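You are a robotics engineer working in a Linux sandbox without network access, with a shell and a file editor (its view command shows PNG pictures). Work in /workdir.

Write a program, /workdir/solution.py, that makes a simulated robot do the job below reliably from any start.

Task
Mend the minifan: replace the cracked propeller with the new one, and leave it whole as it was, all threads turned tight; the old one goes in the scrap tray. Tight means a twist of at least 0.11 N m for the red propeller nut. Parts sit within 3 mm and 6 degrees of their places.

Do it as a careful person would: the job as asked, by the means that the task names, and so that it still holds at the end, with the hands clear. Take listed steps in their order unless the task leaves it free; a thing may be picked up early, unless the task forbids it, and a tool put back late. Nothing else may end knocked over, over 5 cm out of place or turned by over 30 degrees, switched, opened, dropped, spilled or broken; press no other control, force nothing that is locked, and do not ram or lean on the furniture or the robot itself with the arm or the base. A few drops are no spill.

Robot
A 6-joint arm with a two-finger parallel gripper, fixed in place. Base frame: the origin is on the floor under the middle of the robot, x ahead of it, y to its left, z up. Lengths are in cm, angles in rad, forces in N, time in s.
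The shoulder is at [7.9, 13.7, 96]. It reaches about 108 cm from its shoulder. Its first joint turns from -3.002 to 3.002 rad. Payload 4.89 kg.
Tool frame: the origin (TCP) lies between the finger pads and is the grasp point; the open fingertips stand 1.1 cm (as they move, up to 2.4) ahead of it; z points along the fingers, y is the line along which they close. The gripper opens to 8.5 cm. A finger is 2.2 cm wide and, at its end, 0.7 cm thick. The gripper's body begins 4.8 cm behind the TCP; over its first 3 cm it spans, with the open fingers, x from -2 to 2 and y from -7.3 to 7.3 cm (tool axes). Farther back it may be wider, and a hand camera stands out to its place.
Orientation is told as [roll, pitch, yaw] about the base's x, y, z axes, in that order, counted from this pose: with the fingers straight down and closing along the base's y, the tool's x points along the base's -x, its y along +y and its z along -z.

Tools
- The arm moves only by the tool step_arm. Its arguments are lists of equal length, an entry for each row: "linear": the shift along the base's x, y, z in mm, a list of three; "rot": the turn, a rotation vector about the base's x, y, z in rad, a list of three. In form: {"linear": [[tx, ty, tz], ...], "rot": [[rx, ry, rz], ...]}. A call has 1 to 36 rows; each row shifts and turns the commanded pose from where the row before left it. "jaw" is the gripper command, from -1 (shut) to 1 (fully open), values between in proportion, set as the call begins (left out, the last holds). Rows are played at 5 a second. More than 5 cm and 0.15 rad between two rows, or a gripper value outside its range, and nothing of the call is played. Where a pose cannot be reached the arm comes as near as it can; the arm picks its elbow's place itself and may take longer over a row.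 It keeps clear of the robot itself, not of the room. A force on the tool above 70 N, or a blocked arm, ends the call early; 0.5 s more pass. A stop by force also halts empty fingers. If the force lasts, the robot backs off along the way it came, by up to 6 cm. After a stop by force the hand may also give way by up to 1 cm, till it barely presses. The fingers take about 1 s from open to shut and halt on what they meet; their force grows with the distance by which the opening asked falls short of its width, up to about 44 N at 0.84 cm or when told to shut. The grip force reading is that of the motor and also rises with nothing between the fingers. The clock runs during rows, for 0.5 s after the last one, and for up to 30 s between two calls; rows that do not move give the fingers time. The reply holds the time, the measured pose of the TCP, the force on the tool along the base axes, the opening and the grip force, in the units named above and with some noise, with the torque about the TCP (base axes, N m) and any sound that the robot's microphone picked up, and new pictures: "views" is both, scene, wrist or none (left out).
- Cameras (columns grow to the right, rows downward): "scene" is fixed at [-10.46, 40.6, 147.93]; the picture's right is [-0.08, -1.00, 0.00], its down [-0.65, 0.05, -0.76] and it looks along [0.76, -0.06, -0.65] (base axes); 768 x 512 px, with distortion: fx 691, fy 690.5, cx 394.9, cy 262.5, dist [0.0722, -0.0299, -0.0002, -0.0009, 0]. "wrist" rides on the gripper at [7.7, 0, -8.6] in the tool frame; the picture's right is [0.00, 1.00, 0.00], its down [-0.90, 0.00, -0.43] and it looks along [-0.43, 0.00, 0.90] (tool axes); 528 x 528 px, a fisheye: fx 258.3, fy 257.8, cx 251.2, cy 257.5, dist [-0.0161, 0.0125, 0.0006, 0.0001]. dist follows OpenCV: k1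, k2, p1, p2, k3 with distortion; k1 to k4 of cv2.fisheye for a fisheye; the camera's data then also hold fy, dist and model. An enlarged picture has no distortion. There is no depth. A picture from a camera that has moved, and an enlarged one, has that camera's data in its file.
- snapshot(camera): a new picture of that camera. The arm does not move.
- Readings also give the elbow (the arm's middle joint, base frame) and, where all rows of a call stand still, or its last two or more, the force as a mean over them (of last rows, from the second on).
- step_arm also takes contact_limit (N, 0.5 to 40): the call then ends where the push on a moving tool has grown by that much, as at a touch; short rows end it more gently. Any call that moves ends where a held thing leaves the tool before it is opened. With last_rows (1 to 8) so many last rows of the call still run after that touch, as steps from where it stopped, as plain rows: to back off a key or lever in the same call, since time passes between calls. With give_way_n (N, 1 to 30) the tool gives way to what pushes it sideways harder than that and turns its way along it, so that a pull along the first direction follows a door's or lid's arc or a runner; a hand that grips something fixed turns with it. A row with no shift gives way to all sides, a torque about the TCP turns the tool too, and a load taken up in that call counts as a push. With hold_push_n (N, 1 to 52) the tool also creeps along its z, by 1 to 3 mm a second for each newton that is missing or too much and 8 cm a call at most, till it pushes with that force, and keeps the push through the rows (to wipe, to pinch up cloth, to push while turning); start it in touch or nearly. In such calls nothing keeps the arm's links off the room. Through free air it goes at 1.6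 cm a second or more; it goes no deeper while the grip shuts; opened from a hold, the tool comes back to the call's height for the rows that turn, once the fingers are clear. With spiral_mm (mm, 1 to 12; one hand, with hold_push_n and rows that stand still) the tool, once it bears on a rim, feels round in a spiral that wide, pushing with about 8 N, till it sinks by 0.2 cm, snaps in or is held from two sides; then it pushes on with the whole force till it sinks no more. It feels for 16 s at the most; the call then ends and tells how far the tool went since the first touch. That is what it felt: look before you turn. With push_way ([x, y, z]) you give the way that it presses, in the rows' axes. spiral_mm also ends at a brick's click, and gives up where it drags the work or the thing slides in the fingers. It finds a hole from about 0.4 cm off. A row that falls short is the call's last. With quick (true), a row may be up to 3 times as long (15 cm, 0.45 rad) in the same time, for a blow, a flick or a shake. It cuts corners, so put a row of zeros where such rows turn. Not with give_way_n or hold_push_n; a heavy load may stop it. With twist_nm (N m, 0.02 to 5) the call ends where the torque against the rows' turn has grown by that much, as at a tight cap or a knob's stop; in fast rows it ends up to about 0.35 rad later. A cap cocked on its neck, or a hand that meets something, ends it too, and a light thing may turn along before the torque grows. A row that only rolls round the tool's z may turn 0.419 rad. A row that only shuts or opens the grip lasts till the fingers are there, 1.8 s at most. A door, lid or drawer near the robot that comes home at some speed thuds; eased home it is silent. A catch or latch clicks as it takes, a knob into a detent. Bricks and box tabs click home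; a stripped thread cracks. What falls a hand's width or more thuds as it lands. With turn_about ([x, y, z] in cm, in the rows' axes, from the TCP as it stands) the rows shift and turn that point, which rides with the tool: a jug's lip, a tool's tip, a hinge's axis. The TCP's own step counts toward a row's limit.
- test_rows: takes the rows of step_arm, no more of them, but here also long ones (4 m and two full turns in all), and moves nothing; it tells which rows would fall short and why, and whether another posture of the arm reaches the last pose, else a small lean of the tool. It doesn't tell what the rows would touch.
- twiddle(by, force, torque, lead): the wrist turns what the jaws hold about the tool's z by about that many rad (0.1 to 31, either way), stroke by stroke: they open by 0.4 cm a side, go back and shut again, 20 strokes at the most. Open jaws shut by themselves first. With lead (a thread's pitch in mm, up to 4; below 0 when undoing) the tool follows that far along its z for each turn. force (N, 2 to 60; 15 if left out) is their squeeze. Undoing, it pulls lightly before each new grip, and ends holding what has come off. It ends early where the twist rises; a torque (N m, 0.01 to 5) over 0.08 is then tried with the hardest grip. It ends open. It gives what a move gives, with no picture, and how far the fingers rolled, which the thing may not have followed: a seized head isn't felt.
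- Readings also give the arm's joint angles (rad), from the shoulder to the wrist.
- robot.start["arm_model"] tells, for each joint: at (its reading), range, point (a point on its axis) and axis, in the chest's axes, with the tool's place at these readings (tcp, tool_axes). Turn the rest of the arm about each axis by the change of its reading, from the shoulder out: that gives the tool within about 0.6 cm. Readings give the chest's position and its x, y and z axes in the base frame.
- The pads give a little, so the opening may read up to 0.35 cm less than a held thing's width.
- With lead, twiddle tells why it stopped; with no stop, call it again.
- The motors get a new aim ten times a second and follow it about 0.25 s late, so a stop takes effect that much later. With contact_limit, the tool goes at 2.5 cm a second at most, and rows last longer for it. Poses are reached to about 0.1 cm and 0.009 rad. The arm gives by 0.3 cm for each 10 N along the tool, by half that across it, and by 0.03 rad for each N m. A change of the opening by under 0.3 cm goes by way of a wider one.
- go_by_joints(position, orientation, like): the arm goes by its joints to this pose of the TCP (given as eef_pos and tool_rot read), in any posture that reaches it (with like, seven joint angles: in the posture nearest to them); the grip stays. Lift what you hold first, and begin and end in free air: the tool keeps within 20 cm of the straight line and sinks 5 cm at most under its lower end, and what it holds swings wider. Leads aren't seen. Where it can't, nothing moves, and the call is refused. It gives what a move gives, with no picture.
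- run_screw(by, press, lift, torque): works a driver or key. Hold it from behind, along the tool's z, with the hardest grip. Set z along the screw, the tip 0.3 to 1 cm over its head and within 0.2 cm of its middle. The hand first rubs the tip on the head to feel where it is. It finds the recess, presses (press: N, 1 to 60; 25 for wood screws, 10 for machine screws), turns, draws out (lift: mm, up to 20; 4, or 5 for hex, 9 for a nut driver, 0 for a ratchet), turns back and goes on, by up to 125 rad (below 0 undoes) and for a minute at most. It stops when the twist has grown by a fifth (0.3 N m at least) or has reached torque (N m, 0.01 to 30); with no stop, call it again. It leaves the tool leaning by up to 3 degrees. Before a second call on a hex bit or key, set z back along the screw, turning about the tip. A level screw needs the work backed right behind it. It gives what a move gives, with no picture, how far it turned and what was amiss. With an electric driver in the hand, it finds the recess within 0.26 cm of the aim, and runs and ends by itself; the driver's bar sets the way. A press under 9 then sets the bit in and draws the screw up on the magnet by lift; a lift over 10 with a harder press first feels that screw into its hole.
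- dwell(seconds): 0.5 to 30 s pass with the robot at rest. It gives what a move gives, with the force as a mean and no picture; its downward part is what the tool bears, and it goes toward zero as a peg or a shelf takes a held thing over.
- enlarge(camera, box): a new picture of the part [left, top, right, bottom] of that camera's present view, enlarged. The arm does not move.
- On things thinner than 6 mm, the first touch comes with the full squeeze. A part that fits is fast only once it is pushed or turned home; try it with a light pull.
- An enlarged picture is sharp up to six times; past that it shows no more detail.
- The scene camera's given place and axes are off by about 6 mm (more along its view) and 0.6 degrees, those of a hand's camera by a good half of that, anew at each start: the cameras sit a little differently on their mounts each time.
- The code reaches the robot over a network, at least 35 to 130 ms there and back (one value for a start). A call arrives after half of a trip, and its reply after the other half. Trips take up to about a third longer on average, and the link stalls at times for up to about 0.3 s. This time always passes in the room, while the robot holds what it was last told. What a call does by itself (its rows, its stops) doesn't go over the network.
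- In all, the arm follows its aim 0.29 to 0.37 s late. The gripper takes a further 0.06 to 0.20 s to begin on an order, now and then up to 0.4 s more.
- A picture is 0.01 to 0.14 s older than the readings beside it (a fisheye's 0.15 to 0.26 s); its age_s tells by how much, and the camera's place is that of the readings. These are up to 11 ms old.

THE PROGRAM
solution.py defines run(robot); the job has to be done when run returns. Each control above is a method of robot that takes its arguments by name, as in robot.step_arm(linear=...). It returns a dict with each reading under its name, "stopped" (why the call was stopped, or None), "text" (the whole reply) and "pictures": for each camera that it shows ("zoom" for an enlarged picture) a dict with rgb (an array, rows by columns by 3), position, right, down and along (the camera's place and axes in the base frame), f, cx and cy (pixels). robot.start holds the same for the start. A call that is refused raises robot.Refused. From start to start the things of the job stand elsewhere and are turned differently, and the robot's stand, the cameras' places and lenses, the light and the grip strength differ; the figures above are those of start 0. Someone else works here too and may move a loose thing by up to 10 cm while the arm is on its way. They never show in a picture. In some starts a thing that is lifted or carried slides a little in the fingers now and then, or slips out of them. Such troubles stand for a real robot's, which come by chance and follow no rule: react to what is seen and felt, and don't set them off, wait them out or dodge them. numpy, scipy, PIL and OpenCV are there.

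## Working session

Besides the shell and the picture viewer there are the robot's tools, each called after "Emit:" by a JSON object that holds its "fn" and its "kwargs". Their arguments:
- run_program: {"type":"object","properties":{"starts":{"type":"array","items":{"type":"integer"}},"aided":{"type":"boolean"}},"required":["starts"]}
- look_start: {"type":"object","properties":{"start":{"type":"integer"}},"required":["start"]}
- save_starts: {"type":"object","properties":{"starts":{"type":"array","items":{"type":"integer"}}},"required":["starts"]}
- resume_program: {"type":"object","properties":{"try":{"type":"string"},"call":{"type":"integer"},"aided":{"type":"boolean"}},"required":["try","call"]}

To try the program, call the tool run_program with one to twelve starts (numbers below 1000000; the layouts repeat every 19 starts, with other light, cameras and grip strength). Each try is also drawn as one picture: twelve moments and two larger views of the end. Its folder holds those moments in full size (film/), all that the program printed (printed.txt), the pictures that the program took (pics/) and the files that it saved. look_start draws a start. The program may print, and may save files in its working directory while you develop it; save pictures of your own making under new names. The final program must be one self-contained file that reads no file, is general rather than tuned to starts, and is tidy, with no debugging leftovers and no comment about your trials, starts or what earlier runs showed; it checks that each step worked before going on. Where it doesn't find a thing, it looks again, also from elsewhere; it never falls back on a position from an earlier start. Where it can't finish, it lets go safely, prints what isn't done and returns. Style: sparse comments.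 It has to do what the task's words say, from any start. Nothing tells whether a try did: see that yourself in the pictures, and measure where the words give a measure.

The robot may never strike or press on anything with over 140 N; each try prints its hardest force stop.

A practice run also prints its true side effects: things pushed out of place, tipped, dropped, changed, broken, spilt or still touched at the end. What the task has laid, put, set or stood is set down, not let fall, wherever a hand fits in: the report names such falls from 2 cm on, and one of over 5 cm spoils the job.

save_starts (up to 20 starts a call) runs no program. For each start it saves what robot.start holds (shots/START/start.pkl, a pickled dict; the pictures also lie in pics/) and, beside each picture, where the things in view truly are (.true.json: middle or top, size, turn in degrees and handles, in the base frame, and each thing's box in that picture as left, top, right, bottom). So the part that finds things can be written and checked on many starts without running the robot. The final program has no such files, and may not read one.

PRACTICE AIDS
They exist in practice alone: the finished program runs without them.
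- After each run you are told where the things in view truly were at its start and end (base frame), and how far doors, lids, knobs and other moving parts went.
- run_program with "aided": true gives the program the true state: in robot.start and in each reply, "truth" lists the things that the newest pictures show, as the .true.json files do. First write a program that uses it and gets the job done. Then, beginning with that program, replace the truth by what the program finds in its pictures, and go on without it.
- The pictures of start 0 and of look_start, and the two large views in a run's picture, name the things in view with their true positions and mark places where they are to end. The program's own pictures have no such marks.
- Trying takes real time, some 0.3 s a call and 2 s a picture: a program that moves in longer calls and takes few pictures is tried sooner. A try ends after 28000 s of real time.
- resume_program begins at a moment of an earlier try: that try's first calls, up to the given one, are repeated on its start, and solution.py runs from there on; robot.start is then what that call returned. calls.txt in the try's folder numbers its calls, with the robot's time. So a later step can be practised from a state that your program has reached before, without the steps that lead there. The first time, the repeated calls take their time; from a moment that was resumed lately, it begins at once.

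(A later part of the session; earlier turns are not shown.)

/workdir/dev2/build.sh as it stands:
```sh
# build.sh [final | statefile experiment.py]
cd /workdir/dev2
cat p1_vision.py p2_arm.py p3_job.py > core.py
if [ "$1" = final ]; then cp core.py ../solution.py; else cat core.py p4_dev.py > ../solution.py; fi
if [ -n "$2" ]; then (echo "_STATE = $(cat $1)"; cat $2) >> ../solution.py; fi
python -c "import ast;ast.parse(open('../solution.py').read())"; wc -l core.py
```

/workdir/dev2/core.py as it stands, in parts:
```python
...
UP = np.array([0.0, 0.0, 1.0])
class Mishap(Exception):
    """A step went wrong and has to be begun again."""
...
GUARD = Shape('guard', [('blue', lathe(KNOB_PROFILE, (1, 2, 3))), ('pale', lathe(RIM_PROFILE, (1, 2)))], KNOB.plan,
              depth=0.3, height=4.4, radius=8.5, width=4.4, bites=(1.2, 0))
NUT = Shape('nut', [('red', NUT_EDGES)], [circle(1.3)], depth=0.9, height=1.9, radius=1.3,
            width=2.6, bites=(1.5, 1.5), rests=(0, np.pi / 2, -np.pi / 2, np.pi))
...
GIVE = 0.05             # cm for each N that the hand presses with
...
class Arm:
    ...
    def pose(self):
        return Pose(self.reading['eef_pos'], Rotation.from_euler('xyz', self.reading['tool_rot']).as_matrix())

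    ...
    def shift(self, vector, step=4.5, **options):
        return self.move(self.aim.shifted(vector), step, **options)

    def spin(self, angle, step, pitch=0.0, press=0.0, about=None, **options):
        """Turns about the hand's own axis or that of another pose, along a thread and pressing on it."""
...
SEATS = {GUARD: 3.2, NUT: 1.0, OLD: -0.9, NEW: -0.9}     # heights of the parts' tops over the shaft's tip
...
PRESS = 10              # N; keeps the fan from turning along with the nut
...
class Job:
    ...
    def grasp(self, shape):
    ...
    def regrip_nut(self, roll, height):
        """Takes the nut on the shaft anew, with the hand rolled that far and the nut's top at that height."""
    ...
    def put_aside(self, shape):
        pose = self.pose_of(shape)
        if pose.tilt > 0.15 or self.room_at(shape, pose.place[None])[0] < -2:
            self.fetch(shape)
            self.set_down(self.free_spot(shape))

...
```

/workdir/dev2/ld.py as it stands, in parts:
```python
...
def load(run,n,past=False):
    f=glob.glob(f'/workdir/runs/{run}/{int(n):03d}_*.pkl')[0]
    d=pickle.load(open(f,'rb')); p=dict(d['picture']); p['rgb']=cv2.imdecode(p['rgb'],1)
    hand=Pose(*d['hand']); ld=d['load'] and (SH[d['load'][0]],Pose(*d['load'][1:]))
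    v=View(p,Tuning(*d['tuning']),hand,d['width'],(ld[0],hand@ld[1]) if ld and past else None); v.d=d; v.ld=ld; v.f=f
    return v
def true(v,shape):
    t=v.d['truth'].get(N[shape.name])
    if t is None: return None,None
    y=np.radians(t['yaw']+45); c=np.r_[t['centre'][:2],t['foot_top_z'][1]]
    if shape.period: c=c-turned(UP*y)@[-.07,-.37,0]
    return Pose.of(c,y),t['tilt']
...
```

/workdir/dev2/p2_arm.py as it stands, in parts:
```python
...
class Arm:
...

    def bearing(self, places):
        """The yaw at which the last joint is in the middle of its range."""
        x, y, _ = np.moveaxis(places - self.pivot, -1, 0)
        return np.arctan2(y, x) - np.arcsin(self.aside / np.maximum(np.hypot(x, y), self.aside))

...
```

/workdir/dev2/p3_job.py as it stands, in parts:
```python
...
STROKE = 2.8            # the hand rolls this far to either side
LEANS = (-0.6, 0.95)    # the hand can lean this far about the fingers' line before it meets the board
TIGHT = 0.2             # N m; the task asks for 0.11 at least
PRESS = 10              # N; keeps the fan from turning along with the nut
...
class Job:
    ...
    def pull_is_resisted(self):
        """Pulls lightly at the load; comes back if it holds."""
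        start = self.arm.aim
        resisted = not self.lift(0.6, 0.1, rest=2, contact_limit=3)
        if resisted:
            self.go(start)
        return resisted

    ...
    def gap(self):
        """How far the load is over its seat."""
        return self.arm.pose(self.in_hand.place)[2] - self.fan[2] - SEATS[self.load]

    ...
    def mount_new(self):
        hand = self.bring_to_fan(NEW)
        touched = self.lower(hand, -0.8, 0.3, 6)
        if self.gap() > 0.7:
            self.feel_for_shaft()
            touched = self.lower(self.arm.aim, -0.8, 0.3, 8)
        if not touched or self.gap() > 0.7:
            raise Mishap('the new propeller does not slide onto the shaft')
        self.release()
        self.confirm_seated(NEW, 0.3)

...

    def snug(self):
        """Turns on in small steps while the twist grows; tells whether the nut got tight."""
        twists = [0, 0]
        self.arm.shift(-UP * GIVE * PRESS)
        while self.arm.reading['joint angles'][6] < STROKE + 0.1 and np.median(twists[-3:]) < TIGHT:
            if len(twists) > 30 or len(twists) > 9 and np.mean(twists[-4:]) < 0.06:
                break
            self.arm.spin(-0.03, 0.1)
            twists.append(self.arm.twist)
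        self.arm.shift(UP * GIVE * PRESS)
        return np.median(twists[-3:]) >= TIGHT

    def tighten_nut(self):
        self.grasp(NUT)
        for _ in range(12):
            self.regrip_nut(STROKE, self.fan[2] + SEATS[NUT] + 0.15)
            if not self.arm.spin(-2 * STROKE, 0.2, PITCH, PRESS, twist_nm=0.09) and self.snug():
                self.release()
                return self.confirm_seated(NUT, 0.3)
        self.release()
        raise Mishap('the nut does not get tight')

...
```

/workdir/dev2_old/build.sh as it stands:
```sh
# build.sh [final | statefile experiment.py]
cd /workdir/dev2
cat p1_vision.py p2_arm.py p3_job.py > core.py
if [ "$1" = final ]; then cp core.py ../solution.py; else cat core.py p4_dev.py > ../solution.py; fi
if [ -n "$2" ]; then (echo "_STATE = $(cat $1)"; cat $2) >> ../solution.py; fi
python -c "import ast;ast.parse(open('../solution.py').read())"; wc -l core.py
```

```bash
cd /workdir; grep "##" runs/021_start7/printed.txt; ls; ls start0/pics; cat NOTES* notes* 2>/dev/null | head -50; grep -l leaflet shots/0/pics/*.json; python - <<'E'
import json
for t in json.load(open('/workdir/shots/0/pics/000_scene.true.json')) if True else []: print(t)
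E
```

```text
## ramp 1 []
## [('new propeller', [44.2, 63.6, 81.9], -45.0), ('red propeller nut', [44.2, 64.0, 84.1], 46.0), ('desk minifan', [44.2, 64.0, 78.4], -45.0)] 0.8560020000013334
## ramp 1 [-0.013, -0.057, -0.09, -0.043, -0.013, -0.047, -0.117, -0.113, -0.1, -0.053, -0.07, -0.06, -0.063, -0.037, -0.073, -0.073, -0.02, 0.003]
## [('new propeller', [44.2, 63.6, 81.9], -45.0), ('red propeller nut', [44.2, 64.0, 84.1], 64.0), ('desk minifan', [44.2, 64.0, 78.5], -45.0)] 1.3959939999874997
## ramp -1 [0.023, 0.003, 0.023, 0.037, 0.057, 0.08, 0.093, 0.037, 0.097, 0.133, 0.093, 0.103, 0.143, 0.153, 0.1, 0.19, 0.217, 0.113, 0.153, 0.18, 0.2, 0.183, 0.123, 0.1, 0.067, 0.023, 0.13, 0.123, 0.037, 0.0]
## [('new propeller', [44.2, 63.6, 82.0], -45.0), ('red propeller nut', [44.3, 64.0, 84.1], 39.0), ('desk minifan', [44.3, 64.0, 78.5], -45.0)] -0.04299999999999999
## ramp 1 [0.03, -0.137, -0.127, -0.143, -0.137, -0.117, -0.103, -0.17, -0.127, 0.02, -0.097, -0.08, -0.057, -0.043, -0.037, -0.02, -0.023, -0.01, -0.037, -0.007, -0.043, -0.037, -0.017, -0.02]
## [('new propeller', [44.2, 63.6, 81.9], -44.0), ('red propeller nut', [44.2, 64.0, 84.1], 74.0), ('desk minifan', [44.2, 64.0, 78.5], -44.0)] 1.5739954999932502
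dev
dev2
dev2_old
pics
runs
shots
solution.py
start0
000_scene.json
000_scene.png
000_wrist.json
000_wrist.png
time_s
things
```

View /workdir/runs/016_start9/film.png

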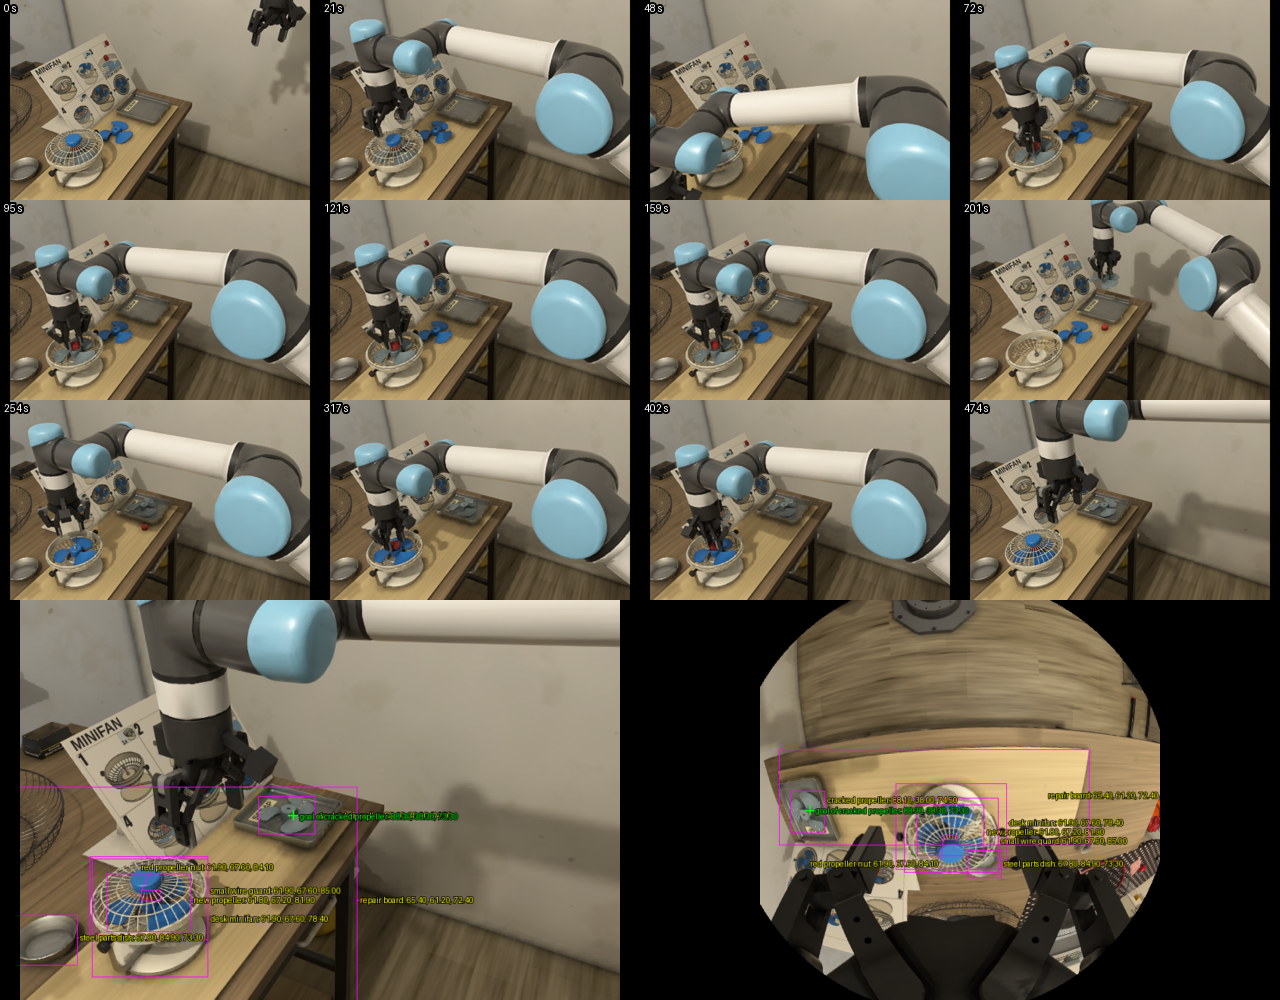

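```bash
cd /workdir/dev2; cat > x5.py <<'E'
def _yaws(job):
    _t = {x['name']: x for x in job.robot.snapshot(camera='wrist').get('truth', [])}
    return [_t.get(n, {}).get('yaw') for n in ('red propeller nut', 'desk minifan')]
def _probe(job, sign, limits, far=0.7):
    """Slow turns that stop at growing limits."""
    job.regrip_nut(0, job.fan[2] + SEATS[NUT] + 0.15)
    print('## start', _yaws(job), '%.1f' % np.degrees(job.arm.pose.yaw))
    for lim in limits:
        job.regrip_nut(0, job.fan[2] + SEATS[NUT] + 0.15); y0 = job.arm.pose.yaw
        job.arm.shift(-UP * GIVE * PRESS, rest=1); t0 = job.arm.twist
        ok = job.arm.spin(sign * far, 0.02, twist_nm=lim); T = job.arm.twist; y1 = job.arm.pose.yaw; text = job.arm.reading['stopped']
        job.arm.shift(UP * GIVE * PRESS)
        print('## limit', lim, 'through' if ok else 'stopped', 'hand %.1f' % np.degrees(y1 - y0), 'T0 %.2f T %.2f' % (t0, T), _yaws(job), text, [s for s in job.arm.reading['text'].split('\n') if 'heard' in s])
def _experiment(job):
    job.put_aside(GUARD)
    job.grasp(NUT)
    _probe(job, 1, (0.08, 0.11, 0.14, 0.17, 0.2, 0.23), 0.12)
    _probe(job, 1, (0.08, 0.11, 0.14,), 0.3)
    _probe(job, -1, (0.08, 0.11, 0.14, 0.17, 0.2, 0.23, 0.26, 0.3, 0.35, 0.4, 0.5, 0.6))
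E
sh build.sh ../runs/016_start7/state_18_uncover_old.txt x5.py
```

```text
1219 core.py
```

Emit:
{"fn": "resume_program", "kwargs": {"try": "016_start7", "call": 18, "aided": true}}

```text
start 7: the program ran to its end; ended at 303 s after 206 calls; force stops 0; side effects: desk nut is still touched; picture: runs/022_start7/film.png
truly, at the start (base frame, cm): new propeller middle [58.6, 49.1, 74.1], turned -45.0 degrees; red propeller nut middle [44.2, 64.0, 84.1], turned -45.0 degrees; small wire guard middle [44.2, 64.0, 85.0], turned -45.0 degrees; cracked propeller middle [44.1, 63.6, 81.9], turned -45.0 degrees; scrap tray top [70.4, 35.0, 73.3], turned -45.0 degrees
truly, at the end (base frame, cm): new propeller middle [58.6, 49.1, 74.1], turned -45.0 degrees; red propeller nut middle [44.4, 64.0, 84.1], turned -48.0 degrees; small wire guard middle [25.7, 78.2, 75.1], turned -30.0 degrees; cracked propeller middle [44.3, 63.6, 81.9], turned -48.0 degrees; scrap tray top [70.4, 35.0, 73.3], turned -45.0 degrees; desk minifan middle [44.4, 64.0, 78.5], turned -48.0 degrees; repair board middle [47.7, 57.6, 72.4], turned -45.0 degrees; steel parts dish middle [50.2, 81.3, 73.3], turned -45.0 degrees; spinner nut middle [44.5, 89.8, 73.3], turned -45.0 degrees; left table drawer middle [28.6, 79.2, 61.1], slid to 0.0 (shut 0.0, open 30.0); right table drawer middle [60.8, 47.0, 61.1], slid to 0.0 (shut 0.0, open 30.0); grease brush middle [30.7, 94.4, 72.4], turned -45.0 degrees; guard nut middle [39.6, 97.6, 72.8], turned -45.0 degrees; minifan leaflet middle [81.4, 55.2, 85.3], turned -45.0 degrees; scrap tray middle [70.4, 35.0, 74.0], turned -45.0 degrees
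truly, parts that move: left table drawer slides from 0 (shut) to 300 (open) mm: 0 at the start, 0 to 0 on the way, 0 at the end; right table drawer slides from 0 (shut) to 300 (open) mm: 0 at the start, 0 to 0 on the way, 0 at the end; rim ring clip turns from 0 (shut) to 80 (open) degrees: 80 at the start, 80 to 80 on the way, 80 at the end
-0.4] T-0.05 w2.54 row 23: the torque grew by th 
 253.1  n1  [44.22,63.98,86.05] y0.45 e[-0.03,-0.04,-0.39] F[0.0,0.0,-9.2] T0.01 w2.54  
## limit 0.35 stopped hand -23.5 T0 0.02 T -0.05 [-46.0, -46.0] stopped in row 23: the torque grew by the amount asked; the commanded pose is now the measured one []
 254.9 regrip_nut n1 j [44.2,63.99,86.1] y0.45 e[-0.05,-0.03,-0.34] F[0.4,0.3,0.4] T-0.01 w4.24  
 255.8 regrip_nut n1  [44.31,63.91,86.11] y0.45 e[0.09,-0.03,0.08] F[0.2,-0.2,-0.4] T-0.03 w4.24  
 256.9 roll_to<regrip_nut n2  [44.26,63.91,86.11] y0.85 e[0.02,-0.02,0.06] F[0.4,-0.7,0.0] T0.01 w4.24  
 258.4 regrip_nut n1 j [44.25,63.95,86.12] y0.85 e[0.01,0.02,0.06] F[-1.7,1.7,-0.2] T-0.02 w2.60  
 259.5  n2  [44.25,63.94,86.12] y0.85 e[0.01,0.01,0.56] F[-2.1,-1.5,9.4] T0.05 w2.60  
 269.4  n36 t [44.17,64.05,85.85] y0.16 e[-0.07,0.12,0.29] F[-3.0,3.4,3.6] T0.19 w2.60  
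 270.3  n1  [44.2,64.02,85.86] y0.15 e[-0.04,0.09,-0.2] F[0.6,3.3,-1.0] T0.04 w2.60  
## limit 0.4 through hand -39.6 T0 0.05 T 0.19 [-47.0, -47.0] None []
 271.7 regrip_nut n1 j [44.2,63.99,86.07] y0.15 e[-0.04,0.06,0.01] F[1.0,0.1,0.1] T0.03 w4.20  
 272.6 regrip_nut n1  [44.2,64.0,86.07] y0.15 e[-0.02,0.06,0.04] F[0.1,-1.1,-0.6] T0.02 w4.20  
 273.7 roll_to<regrip_nut n2  [44.2,63.98,86.07] y0.85 e[-0.01,0.03,0.03] F[0.3,-0.7,-0.8] T-0.01 w4.20  
 275.1 regrip_nut n1 j [44.29,63.93,86.07] y0.85 e[0.08,-0.02,0.03] F[2.7,-2.0,0.1] T-0.02 w2.54  
 276.2  n2  [44.28,63.92,86.07] y0.85 e[0.07,-0.03,0.53] F[0.5,-1.7,8.7] T-0.02 w2.54  
 286.1  n36 t [44.17,64.03,85.82] y0.16 e[-0.04,0.08,0.28] F[-0.6,2.1,3.3] T0.22 w2.60  
 287.1  n1  [44.19,63.98,85.82] y0.15 e[-0.02,0.03,-0.22] F[0.8,1.4,0.6] T0.00 w2.60  
## limit 0.5 through hand -39.8 T0 -0.02 T 0.22 [-47.0, -47.0] None []
 288.6 regrip_nut n1 j [44.19,63.97,86.11] y0.15 e[-0.02,0.01,0.1] F[0.2,-0.2,-0.1] T0.03 w4.19  
 289.5 regrip_nut n1  [44.19,63.97,86.1] y0.15 e[-0.03,0.03,0.07] F[0.0,0.5,-1.0] T0.00 w4.19  
 290.6 roll_to<regrip_nut n2  [44.19,63.97,86.11] y0.86 e[-0.02,0.03,0.07] F[-0.6,0.1,-0.2] T0.02 w4.19  
 291.9 regrip_nut n1 j [44.29,63.88,86.14] y0.86 e[0.08,-0.07,0.09] F[2.1,-1.7,0.3] T-0.01 w2.54  
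 293.0  n2  [44.29,63.88,86.14] y0.86 e[0.08,-0.07,0.59] F[1.8,-4.2,9.9] T0.05 w2.54  
 302.1  n36 t [44.25,63.98,85.85] y0.17 e[0.04,0.03,0.3] F[2.3,3.2,3.0] T0.17 w2.62  
 303.0  n1  [44.28,63.93,85.86] y0.16 e[0.07,-0.02,-0.19] F[0.8,3.3,1.2] T-0.04 w2.62  
## limit 0.6 through hand -39.5 T0 0.05 T 0.17 [-48.0, -48.0] None []
```

```bash
cd /workdir; grep -E "##|heard" runs/022_start7/printed.txt
```

```text
  38.6 fetch<put_aside n3  [44.18,63.93,89.77] y0.85 e[-0.01,0.07,-0.05] F[0.6,0.5,-0.8] T0.00 w4.40  heard: pop
## start [-45.0, -45.0] 48.8
## limit 0.08 stopped hand 0.6 T0 0.07 T -0.01 [-45.0, -45.0] stopped in row 3: the torque grew by the amount asked; the commanded pose is now the measured one []
## limit 0.11 stopped hand 0.8 T0 0.13 T 0.28 [-46.0, -46.0] stopped in row 3: the torque grew by the amount asked; the commanded pose is now the measured one []
## limit 0.14 stopped hand 1.6 T0 0.01 T 0.36 [-47.0, -47.0] stopped in row 4: the torque grew by the amount asked; the commanded pose is now the measured one []
## limit 0.17 through hand 6.6 T0 0.07 T -0.07 [-46.0, -46.0] None []
## limit 0.2 through hand 6.7 T0 0.10 T -0.11 [-46.0, -46.0] None []
## limit 0.23 through hand 6.4 T0 0.05 T -0.08 [-46.0, -46.0] None []
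## start [-46.0, -46.0] 49.0
## limit 0.08 stopped hand 0.6 T0 -0.03 T 0.28 [-47.0, -47.0] stopped in row 3: the torque grew by the amount asked; the commanded pose is now the measured one []
## limit 0.11 stopped hand 0.9 T0 0.03 T 0.33 [-48.0, -48.0] stopped in row 3: the torque grew by the amount asked; the commanded pose is now the measured one []
## limit 0.14 stopped hand 1.4 T0 0.02 T 0.32 [-48.0, -48.0] stopped in row 3: the torque grew by the amount asked; the commanded pose is now the measured one []
## start [-48.0, -48.0] 48.9
## limit 0.08 stopped hand -0.3 T0 0.13 T -0.21 [-48.0, -48.0] stopped in row 2: the torque grew by the amount asked; the commanded pose is now the measured one []
## limit 0.11 stopped hand -0.3 T0 0.10 T -0.16 [-47.0, -47.0] stopped in row 2: the torque grew by the amount asked; the commanded pose is now the measured one []
## limit 0.14 stopped hand -0.6 T0 0.11 T -0.20 [-47.0, -47.0] stopped in row 3: the torque grew by the amount asked; the commanded pose is now the measured one []
## limit 0.17 stopped hand -0.4 T0 0.02 T -0.22 [-46.0, -47.0] stopped in row 3: the torque grew by the amount asked; the commanded pose is now the measured one []
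## limit 0.2 stopped hand -1.3 T0 0.04 T -0.11 [-47.0, -47.0] stopped in row 3: the torque grew by the amount asked; the commanded pose is now the measured one []
## limit 0.23 stopped hand -1.0 T0 -0.03 T -0.18 [-46.0, -46.0] stopped in row 3: the torque grew by the amount asked; the commanded pose is now the measured one []
## limit 0.26 stopped hand -22.0 T0 0.00 T -0.15 [-46.0, -46.0] stopped in row 22: the torque grew by the amount asked; the commanded pose is now the measured one []
## limit 0.3 stopped hand -22.3 T0 0.04 T -0.07 [-46.0, -46.0] stopped in row 22: the torque grew by the amount asked; the commanded pose is now the measured one []
## limit 0.35 stopped hand -23.5 T0 0.02 T -0.05 [-46.0, -46.0] stopped in row 23: the torque grew by the amount asked; the commanded pose is now the measured one []
## limit 0.4 through hand -39.6 T0 0.05 T 0.19 [-47.0, -47.0] None []
## limit 0.5 through hand -39.8 T0 -0.02 T 0.22 [-47.0, -47.0] None []
## limit 0.6 through hand -39.5 T0 0.05 T 0.17 [-48.0, -48.0] None []
```

```bash
cd /workdir/dev2; grep -h heard ../runs/016_start9/printed.txt | cut -c1-220; python - <<'E'
s=open('x5.py').read()
s=s[:s.index('def _experiment')]+'''def _experiment(job):
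    job.grasp(NUT)
    _probe(job, -1, (0.08, 0.11, 0.14, 0.17, 0.2, 0.23, 0.26, 0.3, 0.35, 0.4))
    _probe(job, 1, (0.1, 0.14, 0.18, 0.22, 0.26, 0.3, 0.4), 0.5)
    _probe(job, -1, (0.08, 0.08, 0.11, 0.11, 0.14, 0.14, 0.17, 0.17, 0.2, 0.2, 0.23, 0.26, 0.3, 0.35, 0.4), 2.5)
'''
open('x5.py','w').write(s)
E
sh build.sh ../runs/016_start7/state_256_mount_guard.txt x5.py
```

```text
  39.2 fetch<put_aside n3  [61.7,67.67,89.67] y0.73 e[-0.08,0.18,-0.11] F[0.1,-1.1,-1.2] T0.01 w4.42  heard: pop
 455.2 lower<mount_guard n24 c [61.79,67.52,88.27] y0.73 e[-0.02,0.03,0.61] F[-2.2,1.8,0.9] T0.02 w4.38 row 24: the force on the tool heard: snap
1219 core.py
```

Emit:
{"fn": "resume_program", "kwargs": {"try": "016_start7", "call": 256, "aided": true}}

```text
start 7: the program crashed; ended at 876 s after 276 calls; force stops 0; side effects: desk fan was pushed out of place; desk prop is still touched; desk nut is still touched; picture: runs/023_start7/film.png
truly, at the start (base frame, cm): new propeller middle [58.6, 49.1, 74.1], turned -45.0 degrees; red propeller nut middle [44.2, 64.0, 84.1], turned -45.0 degrees; small wire guard middle [44.2, 64.0, 85.0], turned -45.0 degrees; cracked propeller middle [44.1, 63.6, 81.9], turned -45.0 degrees; scrap tray top [70.4, 35.0, 73.3], turned -45.0 degrees
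truly, at the end (base frame, cm): new propeller middle [45.7, 64.7, 83.3], turned -72.0 degrees; red propeller nut middle [46.0, 65.5, 85.3], turned 20.0 degrees; small wire guard middle [25.7, 78.2, 75.1], turned -30.0 degrees; cracked propeller middle [70.5, 34.3, 74.5], turned -79.0 degrees; scrap tray top [70.7, 34.6, 73.3], turned -43.0 degrees; desk minifan middle [45.8, 64.1, 79.8], turned -63.0 degrees; repair board middle [47.7, 57.6, 72.4], turned -45.0 degrees; steel parts dish middle [50.2, 81.3, 73.3], turned -45.0 degrees; spinner nut middle [44.5, 89.8, 73.3], turned -45.0 degrees; left table drawer middle [28.6, 79.2, 61.1], slid to 0.0 (shut 0.0, open 30.0); right table drawer middle [60.8, 47.0, 61.1], slid to 0.0 (shut 0.0, open 30.0); grease brush middle [30.7, 94.4, 72.4], turned -45.0 degrees; guard nut middle [39.6, 97.6, 72.8], turned -45.0 degrees; minifan leaflet middle [81.4, 55.2, 85.3], turned -45.0 degrees; scrap tray middle [70.7, 34.6, 74.0], turned -43.0 degrees
truly, parts that move: left table drawer slides from 0 (shut) to 300 (open) mm: 0 at the start, 0 to 0 on the way, 0 at the end; right table drawer slides from 0 (shut) to 300 (open) mm: 0 at the start, 0 to 0 on the way, 0 at the end
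 the held thing left the tool; the commanded pose is now the measured one []
 872.0 regrip_nut n1 j [44.07,64.22,86.17] y-1.10 e[-0.04,-0.06,0.0] F[0.1,-0.7,-0.3] T-0.03 w4.23  
 873.0 regrip_nut n1  [44.35,63.87,86.18] y-1.11 e[0.15,-0.07,0.15] F[-0.2,-0.3,-0.7] T0.00 w4.23  
 874.8 roll_to<regrip_nut n5  [44.33,63.58,86.5] y0.85 e[0.09,-0.34,0.43] F[-2.7,-7.9,6.7] T-0.22 w4.29  
 876.5 regrip_nut n1 j [44.38,63.54,87.04] y0.85 e[0.14,-0.38,0.97] F[-2.7,-11.5,17.7] T-0.11 w0.00  
Traceback (most recent call last):
  File "solution.py", line 1316, in run
    if _STATE: _experiment(_restore(_Robot(robot), _STATE))
               ~~~~~~~~~~~^^^^^^^^^^^^^^^^^^^^^^^^^^^^^^^^^
  File "solution.py", line 1337, in _experiment
    _probe(job, -1, (0.08, 0.08, 0.11, 0.11, 0.14, 0.14, 0.17, 0.17, 0.2, 0.2, 0.23, 0.26, 0.3, 0.35, 0.4), 2.5)
    ~~~~~~^^^^^^^^^^^^^^^^^^^^^^^^^^^^^^^^^^^^^^^^^^^^^^^^^^^^^^^^^^^^^^^^^^^^^^^^^^^^^^^^^^^^^^^^^^^^^^^^^^^^^^
  File "solution.py", line 1328, in _probe
    job.regrip_nut(0, job.fan[2] + SEATS[NUT] + 0.15); y0 = job.arm.pose.yaw
    ~~~~~~~~~~~~~~^^^^^^^^^^^^^^^^^^^^^^^^^^^^^^^^^^^
  File "solution.py", line 977, in regrip_nut
    self.check_load()
    ~~~~~~~~~~~~~~~^^
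  File "solution.py", line 890, in check_load
    raise Mishap(f'the {shape.name} slipped out of the fingers')
<run_path>.Mishap: the nut slipped out of the fingers

Traceback (most recent call last):
  File "solution.py", line 1316, in run
    if _STATE: _experiment(_restore(_Robot(robot), _STATE))
               ~~~~~~~~~~~^^^^^^^^^^^^^^^^^^^^^^^^^^^^^^^^^
  File "solution.py", line 1337, in _experiment
    _probe(job, -1, (0.08, 0.08, 0.11, 0.11, 0.14, 0.14, 0.17, 0.17, 0.2, 0.2, 0.23, 0.26, 0.3, 0.35, 0.4), 2.5)
    ~~~~~~^^^^^^^^^^^^^^^^^^^^^^^^^^^^^^^^^^^^^^^^^^^^^^^^^^^^^^^^^^^^^^^^^^^^^^^^^^^^^^^^^^^^^^^^^^^^^^^^^^^^^^
  File "solution.py", line 1328, in _probe
    job.regrip_nut(0, job.fan[2] + SEATS[NUT] + 0.15); y0 = job.arm.pose.yaw
    ~~~~~~~~~~~~~~^^^^^^^^^^^^^^^^^^^^^^^^^^^^^^^^^^^
  File "solution.py", line 977, in regrip_nut
    self.check_load()
    ~~~~~~~~~~~~~~~^^
  File "solution.py", line 890, in check_load
    raise Mishap(f'the {shape.name} slipped out of the fingers')
<run_path>.Mishap: the nut slipped out of the fingers
```

```bash
cd /workdir; grep -E "##|heard" runs/023_start7/printed.txt | cut -c1-120
```

```text
## start [46.0, -45.0] 48.9
## limit 0.08 stopped hand -0.5 T0 0.05 T -0.19 [46.0, -44.0] stopped in row 3: the torque grew by the amount asked; the
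## limit 0.11 stopped hand -0.5 T0 0.02 T -0.15 [46.0, -44.0] stopped in row 2: the torque grew by the amount asked; the
## limit 0.14 stopped hand -0.4 T0 0.01 T -0.19 [45.0, -44.0] stopped in row 3: the torque grew by the amount asked; the
## limit 0.17 stopped hand -1.1 T0 0.03 T -0.23 [45.0, -44.0] stopped in row 3: the torque grew by the amount asked; the
## limit 0.2 stopped hand -6.0 T0 0.04 T -0.20 [41.0, -43.0] stopped in row 8: the torque grew by the amount asked; the 
## limit 0.23 stopped hand -25.1 T0 0.06 T 0.01 [40.0, -44.0] stopped in row 24: the torque grew by the amount asked; th
## limit 0.26 stopped hand -1.0 T0 -0.02 T -0.15 [40.0, -43.0] stopped in row 3: the torque grew by the amount asked; th
## limit 0.3 stopped hand -1.3 T0 0.02 T -0.19 [41.0, -43.0] stopped in row 3: the torque grew by the amount asked; the 
## limit 0.35 stopped hand -27.3 T0 0.04 T 0.03 [40.0, -43.0] stopped in row 26: the torque grew by the amount asked; th
## limit 0.4 through hand -39.2 T0 0.11 T 0.29 [39.0, -44.0] None []
## start [39.0, -44.0] 48.4
## limit 0.1 stopped hand 1.7 T0 0.06 T 0.38 [39.0, -45.0] stopped in row 4: the torque grew by the amount asked; the co
## limit 0.14 stopped hand 2.4 T0 0.03 T 0.08 [38.0, -45.0] stopped in row 4: the torque grew by the amount asked; the c
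## limit 0.18 stopped hand 3.1 T0 0.01 T 0.01 [38.0, -45.0] stopped in row 4: the torque grew by the amount asked; the c
## limit 0.22 through hand 28.3 T0 0.05 T -0.06 [61.0, -45.0] None []
## limit 0.26 through hand 28.5 T0 -0.04 T -0.04 [91.0, -45.0] None []
## limit 0.3 through hand 28.5 T0 0.00 T -0.01 [120.0, -45.0] None []
## limit 0.4 through hand 28.6 T0 0.01 T -0.06 [151.0, -45.0] None []
## start [151.0, -45.0] 48.9
## limit 0.08 stopped hand -97.7 T0 -0.03 T -0.08 [56.0, -45.0] stopped in row 15: the torque grew by the amount asked; 
## limit 0.08 stopped hand -1.1 T0 -0.06 T -0.07 [56.0, -45.0] stopped in row 3: the torque grew by the amount asked; th
## limit 0.11 stopped hand -2.0 T0 -0.05 T -0.10 [54.0, -45.0] stopped in row 4: the torque grew by the amount asked; th
## limit 0.11 stopped hand -1.1 T0 -0.03 T -0.07 [54.0, -45.0] stopped in row 3: the torque grew by the amount asked; th
## limit 0.14 stopped hand -2.6 T0 -0.03 T -0.05 [52.0, -45.0] stopped in row 4: the torque grew by the amount asked; th
## limit 0.14 stopped hand -1.0 T0 0.00 T -0.11 [51.0, -44.0] stopped in row 3: the torque grew by the amount asked; the
## limit 0.17 stopped hand -4.0 T0 -0.03 T -0.19 [49.0, -44.0] stopped in row 5: the torque grew by the amount asked; th
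## limit 0.17 stopped hand -3.2 T0 0.04 T -0.06 [46.0, -44.0] stopped in row 4: the torque grew by the amount asked; the
## limit 0.2 stopped hand -8.8 T0 0.04 T -0.21 [40.0, -44.0] stopped in row 10: the torque grew by the amount asked; the
## limit 0.2 stopped hand -0.9 T0 0.04 T -0.21 [40.0, -43.0] stopped in row 3: the torque grew by the amount asked; the 
## limit 0.23 stopped hand -0.8 T0 -0.12 T -0.20 [40.0, -43.0] stopped in row 3: the torque grew by the amount asked; th
## limit 0.26 stopped hand -26.0 T0 0.07 T -0.06 [40.0, -43.0] stopped in row 24: the torque grew by the amount asked; t
## limit 0.3 stopped hand -26.9 T0 0.01 T -0.13 [41.0, -43.0] stopped in row 25: the torque grew by the amount asked; th
## limit 0.35 stopped hand -111.7 T0 0.21 T 0.05 [22.0, -62.0] stopped in row 28: the held thing left the tool; the comm
```

```bash
cd /workdir/runs; for r in 011_* 012_* 013_* 016_*; do echo $r; grep -hE "lower<mount_guard|heard" $r/printed.txt | cut -c1-200; done; grep -h "release<mount_guard" 016_start9/printed.txt
```

```text
011_start10
  38.4 fetch<put_aside n3  [51.35,78.07,89.83] y0.90 e[0.09,-0.01,0.03] F[0.2,0.2,-2.0] T-0.01 w4.37  heard: pop
011_start3
  38.3 fetch<put_aside n3  [58.2,70.95,89.77] y0.79 e[-0.04,-0.01,-0.03] F[0.6,0.6,-1.2] T-0.03 w4.40  heard: pop
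 463.1 lower<mount_guard n24 c [58.2,70.78,88.19] y0.78 e[-0.02,0.06,0.55] F[2.5,0.9,7.4] T0.04 w4.41  heard: snap
012_start4
  39.9 fetch<put_aside n3  [54.84,53.45,89.74] y0.64 e[-0.0,0.05,-0.08] F[0.1,0.9,-0.5] T0.03 w4.35  heard: pop
 877.7 lower<mount_guard n24 c [55.26,53.64,88.15] y0.65 e[-0.01,0.07,0.63] F[-0.3,-1.3,0.1] T0.05 w4.37 row 24: the force on the tool heard: snap
013_start5
  38.3 fetch<put_aside n3  [51.21,63.77,89.93] y0.78 e[-0.04,-0.15,0.11] F[0.5,0.5,-0.8] T0.02 w4.39  heard: pop
 464.0 lower<mount_guard n24 c [51.28,64.04,88.2] y0.78 e[0.01,0.02,0.55] F[-2.6,0.0,0.0] T0.01 w4.32 row 24: the force on the tool heard: snap
016_start11
  39.3 fetch<put_aside n3  [54.79,67.38,89.74] y0.78 e[0.02,-0.05,-0.06] F[0.3,0.4,-0.2] T-0.04 w4.37  heard: pop
 166.3 travel<set_down n24  [66.79,41.63,91.25] y0.49 e[-0.23,0.36,-0.05] F[0.3,-1.0,-0.3] T0.02 w0.02 row 24: the held thing left t heard: thud
 473.2 lower<mount_guard n24 c [54.82,67.56,88.23] y0.79 e[-0.0,-0.02,0.59] F[1.1,4.5,-0.8] T0.00 w4.39 row 24: the force on the tool heard: snap
016_start12
  39.0 fetch<put_aside n3  [58.29,70.94,89.86] y0.78 e[0.03,-0.05,0.05] F[0.3,0.6,-1.0] T-0.02 w4.37  heard: pop
 454.3 lower<mount_guard n24 c [58.08,70.99,88.23] y0.78 e[-0.04,-0.02,0.62] F[-0.7,-1.4,1.2] T-0.01 w4.42 row 24: the force on the tool heard: snap
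016_start6
  38.1 fetch<put_aside n3  [51.23,56.75,89.69] y0.72 e[-0.06,-0.07,-0.09] F[0.4,-0.1,-1.4] T-0.02 w4.41  heard: pop
 475.9 lower<mount_guard n24 c [51.34,56.97,88.25] y0.72 e[0.01,0.03,0.59] F[0.4,-0.8,0.8] T-0.04 w4.41 row 24: the force on the tool heard: snap
016_start7
  39.0 fetch<put_aside n3  [44.26,63.94,89.76] y0.85 e[0.08,0.07,-0.05] F[-0.2,-0.4,-0.6] T-0.02 w4.42  heard: pop
 232.1 sweep<search n2  [58.67,49.3,91.2] y0.56 e[-0.03,-0.08,-8.81] F[-0.6,-0.4,-1.5] T0.00 w0.00 row 1: the held thing left th heard: thud
 505.3 lower<mount_guard n24 c [44.2,63.97,88.24] y0.85 e[-0.05,-0.02,0.62] F[0.2,-0.7,-0.2] T0.03 w4.35 row 24: the force on the tool heard: snap
016_start8
  39.0 fetch<put_aside n3  [58.24,71.05,89.8] y0.78 e[-0.07,0.02,-0.0] F[-0.2,-0.7,-0.6] T0.02 w4.41  heard: pop
 481.1 lower<mount_guard n24 c [58.36,71.19,88.23] y0.79 e[-0.0,0.05,0.61] F[-0.7,0.0,0.6] T-0.03 w4.37 row 24: the force on the tool heard: snap
016_start9
  39.2 fetch<put_aside n3  [61.7,67.67,89.67] y0.73 e[-0.08,0.18,-0.11] F[0.1,-1.1,-1.2] T0.01 w4.42  heard: pop
 455.2 lower<mount_guard n24 c [61.79,67.52,88.27] y0.73 e[-0.02,0.03,0.61] F[-2.2,1.8,0.9] T0.02 w4.38 row 24: the force on the tool heard: snap
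 456.6 release<mount_guard n1 j [61.9,67.49,88.27] y0.73 e[0.09,-0.0,-0.0] F[-0.2,-0.8,0.4] T-0.02 w5.97  
 458.1 release<mount_guard n4  [62.0,67.36,91.12] y0.73 e[0.17,-0.13,-0.15] F[0.0,-0.4,0.2] T-0.02 w5.97  
```

```bash
cd /workdir/dev2; python - <<'E'
s=open('p3_job.py').read()
old=s[s.index("    def snug(self):"):s.index("    def tighten_nut(self):")]
new='''    def snug(self):
        """Turns on in small steps while the twist grows; tells whether the nut got tight."""
        twists = [0] * 6
        self.arm.shift(-UP * GIVE * PRESS)
        while self.arm.reading['joint angles'][6] < STROKE + 0.1 and np.mean(twists[-6:]) < TIGHT:
            if len(twists) > 28 or len(twists) > 13 and np.mean(twists[-4:]) < 0.06:
                break
            self.arm.spin(-0.03, 0.1)
            twists.append(self.arm.twist)
        self.arm.shift(UP * GIVE * PRESS)
        return np.mean(twists[-6:]) >= TIGHT

'''
s=s.replace(old,new)
s=s.replace("TIGHT = 0.2             # N m;","TIGHT = 0.16            # N m;")
s=s.replace('''        if self.gap() > 0.7:
            raise Mishap('the guard does not go onto the fan')
''','''        if self.gap() > 0.7 or not (self.arm.heard('snap') or self.pull_is_resisted()):
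            raise Mishap('the guard does not snap onto the fan')
''')
open('p3_job.py','w').write(s)
s=open('p2_arm.py').read()
s=s.replace('''    def bearing(self, places):''','''    def heard(self, sound):
        return any(line.startswith('heard') and sound in line for line in self.reading['text'].splitlines())

    def bearing(self, places):''')
open('p2_arm.py','w').write(s)
E
sh build.sh ../runs/016_start9/state_149_start_nut.txt x4.py
```

```text
1222 core.py
```

Emit:
{"fn": "resume_program", "kwargs": {"try": "016_start9", "call": 149, "aided": true}}

```text
start 9: the program ran to its end; ended at 760 s after 284 calls; force stops 0; side effects: none; picture: runs/024_start9/film.png
truly, at the start (base frame, cm): new propeller middle [76.3, 52.7, 74.1], turned -45.0 degrees; red propeller nut middle [61.8, 67.6, 84.1], turned -45.0 degrees; small wire guard middle [61.8, 67.6, 85.0], turned -45.0 degrees; cracked propeller middle [61.8, 67.2, 81.9], turned -45.0 degrees; scrap tray top [88.0, 38.6, 73.3], turned -45.0 degrees
truly, at the end (base frame, cm): new propeller middle [64.0, 50.0, 74.1], turned -75.0 degrees; red propeller nut middle [73.5, 42.6, 73.8], turned -59.0 degrees; cracked propeller middle [88.1, 38.0, 74.5], turned -69.0 degrees; scrap tray middle [88.3, 38.3, 74.0], turned -44.0 degrees; right table drawer middle [78.5, 50.6, 61.1], slid to 0.0 (shut 0.0, open 30.0); repair board middle [65.4, 61.2, 72.4], turned -45.0 degrees; desk minifan middle [61.8, 67.6, 78.4], turned -44.0 degrees; minifan leaflet middle [99.1, 58.8, 85.3], turned -45.0 degrees; steel parts dish middle [67.8, 84.9, 73.3], turned -45.0 degrees
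truly, parts that move: right table drawer slides from 0 (shut) to 300 (open) mm: 0 at the start, 0 to 0 on the way, 0 at the end
02,-0.09,0.28] truetilt 3
 728.0 travel<close_views n7  [58.04,64.11,91.58] y0.03 e[0.32,-0.0,0.28] F[-0.7,-0.4,0.0] T0.01 w8.51  
  PIC 70 close_views<inspect
 731.4 travel<close_views n13  [57.92,64.08,91.47] y1.42 e[0.2,-0.03,0.17] F[-1.0,-0.5,-0.5] T0.00 w8.51  
  PIC 71 close_views<inspect
    ANY inspect<search nut [57.71,64.22,81.8] from [57.7,64.1,82.2] axis [0.01,0.01,1.0] tilt 0.9 q 0.98 ERR [0.01,0.02,-0.1] truetilt 3
    fit inspect<search nut [57.68,64.21,81.82] moved [-0.01,-0.01,0.02] tilt 0.0 q 0.99 ERR [-0.02,0.01,-0.08] truetilt 3
 733.9 travel<tell_ends n8 j [57.92,64.13,91.49] y0.73 e[0.24,-0.08,0.19] F[-0.2,-1.0,0.1] T0.05 w8.51  
  PIC 72 tell_ends<search
 738.0 travel<grasp n5 cj [57.77,64.02,85.87] y0.73 e[0.09,-0.19,0.18] F[0.1,-0.1,-0.8] T0.01 w4.17  
  PIC 73 confirm<grasp
    fit confirm<grasp nut [57.66,64.2,81.82] moved [-0.02,-0.01,-0.0] tilt 0.0 q 0.80 ERR [-0.04,-0.0,-0.08] truetilt 3
 739.0 grasp<fetch n1  [57.67,64.07,84.96] y0.73 e[0.01,-0.13,0.07] F[-0.6,0.8,-0.3] T-0.02 w4.17  
 740.7 grasp<fetch n5 c [57.79,64.26,82.79] y0.73 e[0.13,0.06,0.1] F[0.4,0.6,0.1] T0.03 w4.17  
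 742.2 grasp<fetch n1 j [57.78,64.26,82.78] y0.73 e[0.11,0.06,0.08] F[0.1,0.7,-0.2] T-0.02 w2.53  
 743.5 fetch<put_aside n3  [57.55,64.24,91.34] y0.73 e[-0.13,0.03,0.04] F[0.5,0.7,-0.1] T0.01 w2.53  
 746.2 travel<set_down n7  [73.69,42.74,91.63] y0.39 e[0.14,0.1,0.33] F[0.8,0.5,-0.6] T0.03 w2.53  
 752.4 travel<set_down n6 c [73.54,42.7,79.47] y0.39 e[-0.01,0.06,0.21] F[-0.2,0.2,-0.6] T-0.03 w2.53  
  PIC 74 check_slide<set_down
    SLIDE nut [-0.13,0.0,-0.96] tilt 0.2 was [-0.13,0.0,-0.96] true [-0.17,-0.04,-0.87] 3
 753.5 set_down<put_aside n1  [73.53,42.71,79.06] y0.39 e[-0.02,0.07,0.1] F[-0.5,-0.7,1.0] T0.00 w2.53  
 755.2 set_down<put_aside n5 c [73.54,42.7,76.59] y0.39 e[-0.01,0.06,0.03] F[0.1,-1.0,-0.2] T-0.01 w2.53  
 757.2 set_down<put_aside n16 c [73.62,42.66,75.8] y0.39 e[0.07,0.01,2.24] F[1.0,0.5,1.2] T0.01 w2.53 row 7: the force on the tool  
 758.5 release<set_down n1 j [73.68,42.7,75.81] y0.39 e[0.13,0.05,0.01] F[0.5,0.0,0.9] T-0.02 w4.17  
 760.0 release<set_down n4  [73.8,42.72,78.8] y0.39 e[0.2,0.06,-0.0] F[-0.2,0.4,-0.2] T0.01 w4.17  
  PIC 75 confirm<set_down
    fit confirm<set_down nut [73.52,42.65,74.8] moved [0.09,0.06,-0.0] tilt 0.1 q 1.00 ERR [0.02,0.05,-0.0] truetilt 0
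## recovered [('red propeller nut', 'uv', '[25.9,-9.4]', [73.5, 42.6, 73.8], 0, -59.0), ('desk minifan', 'uv', '[-0.1,0.0]', [61.8, 67.6, 78.4], 0, -44.0)]
```

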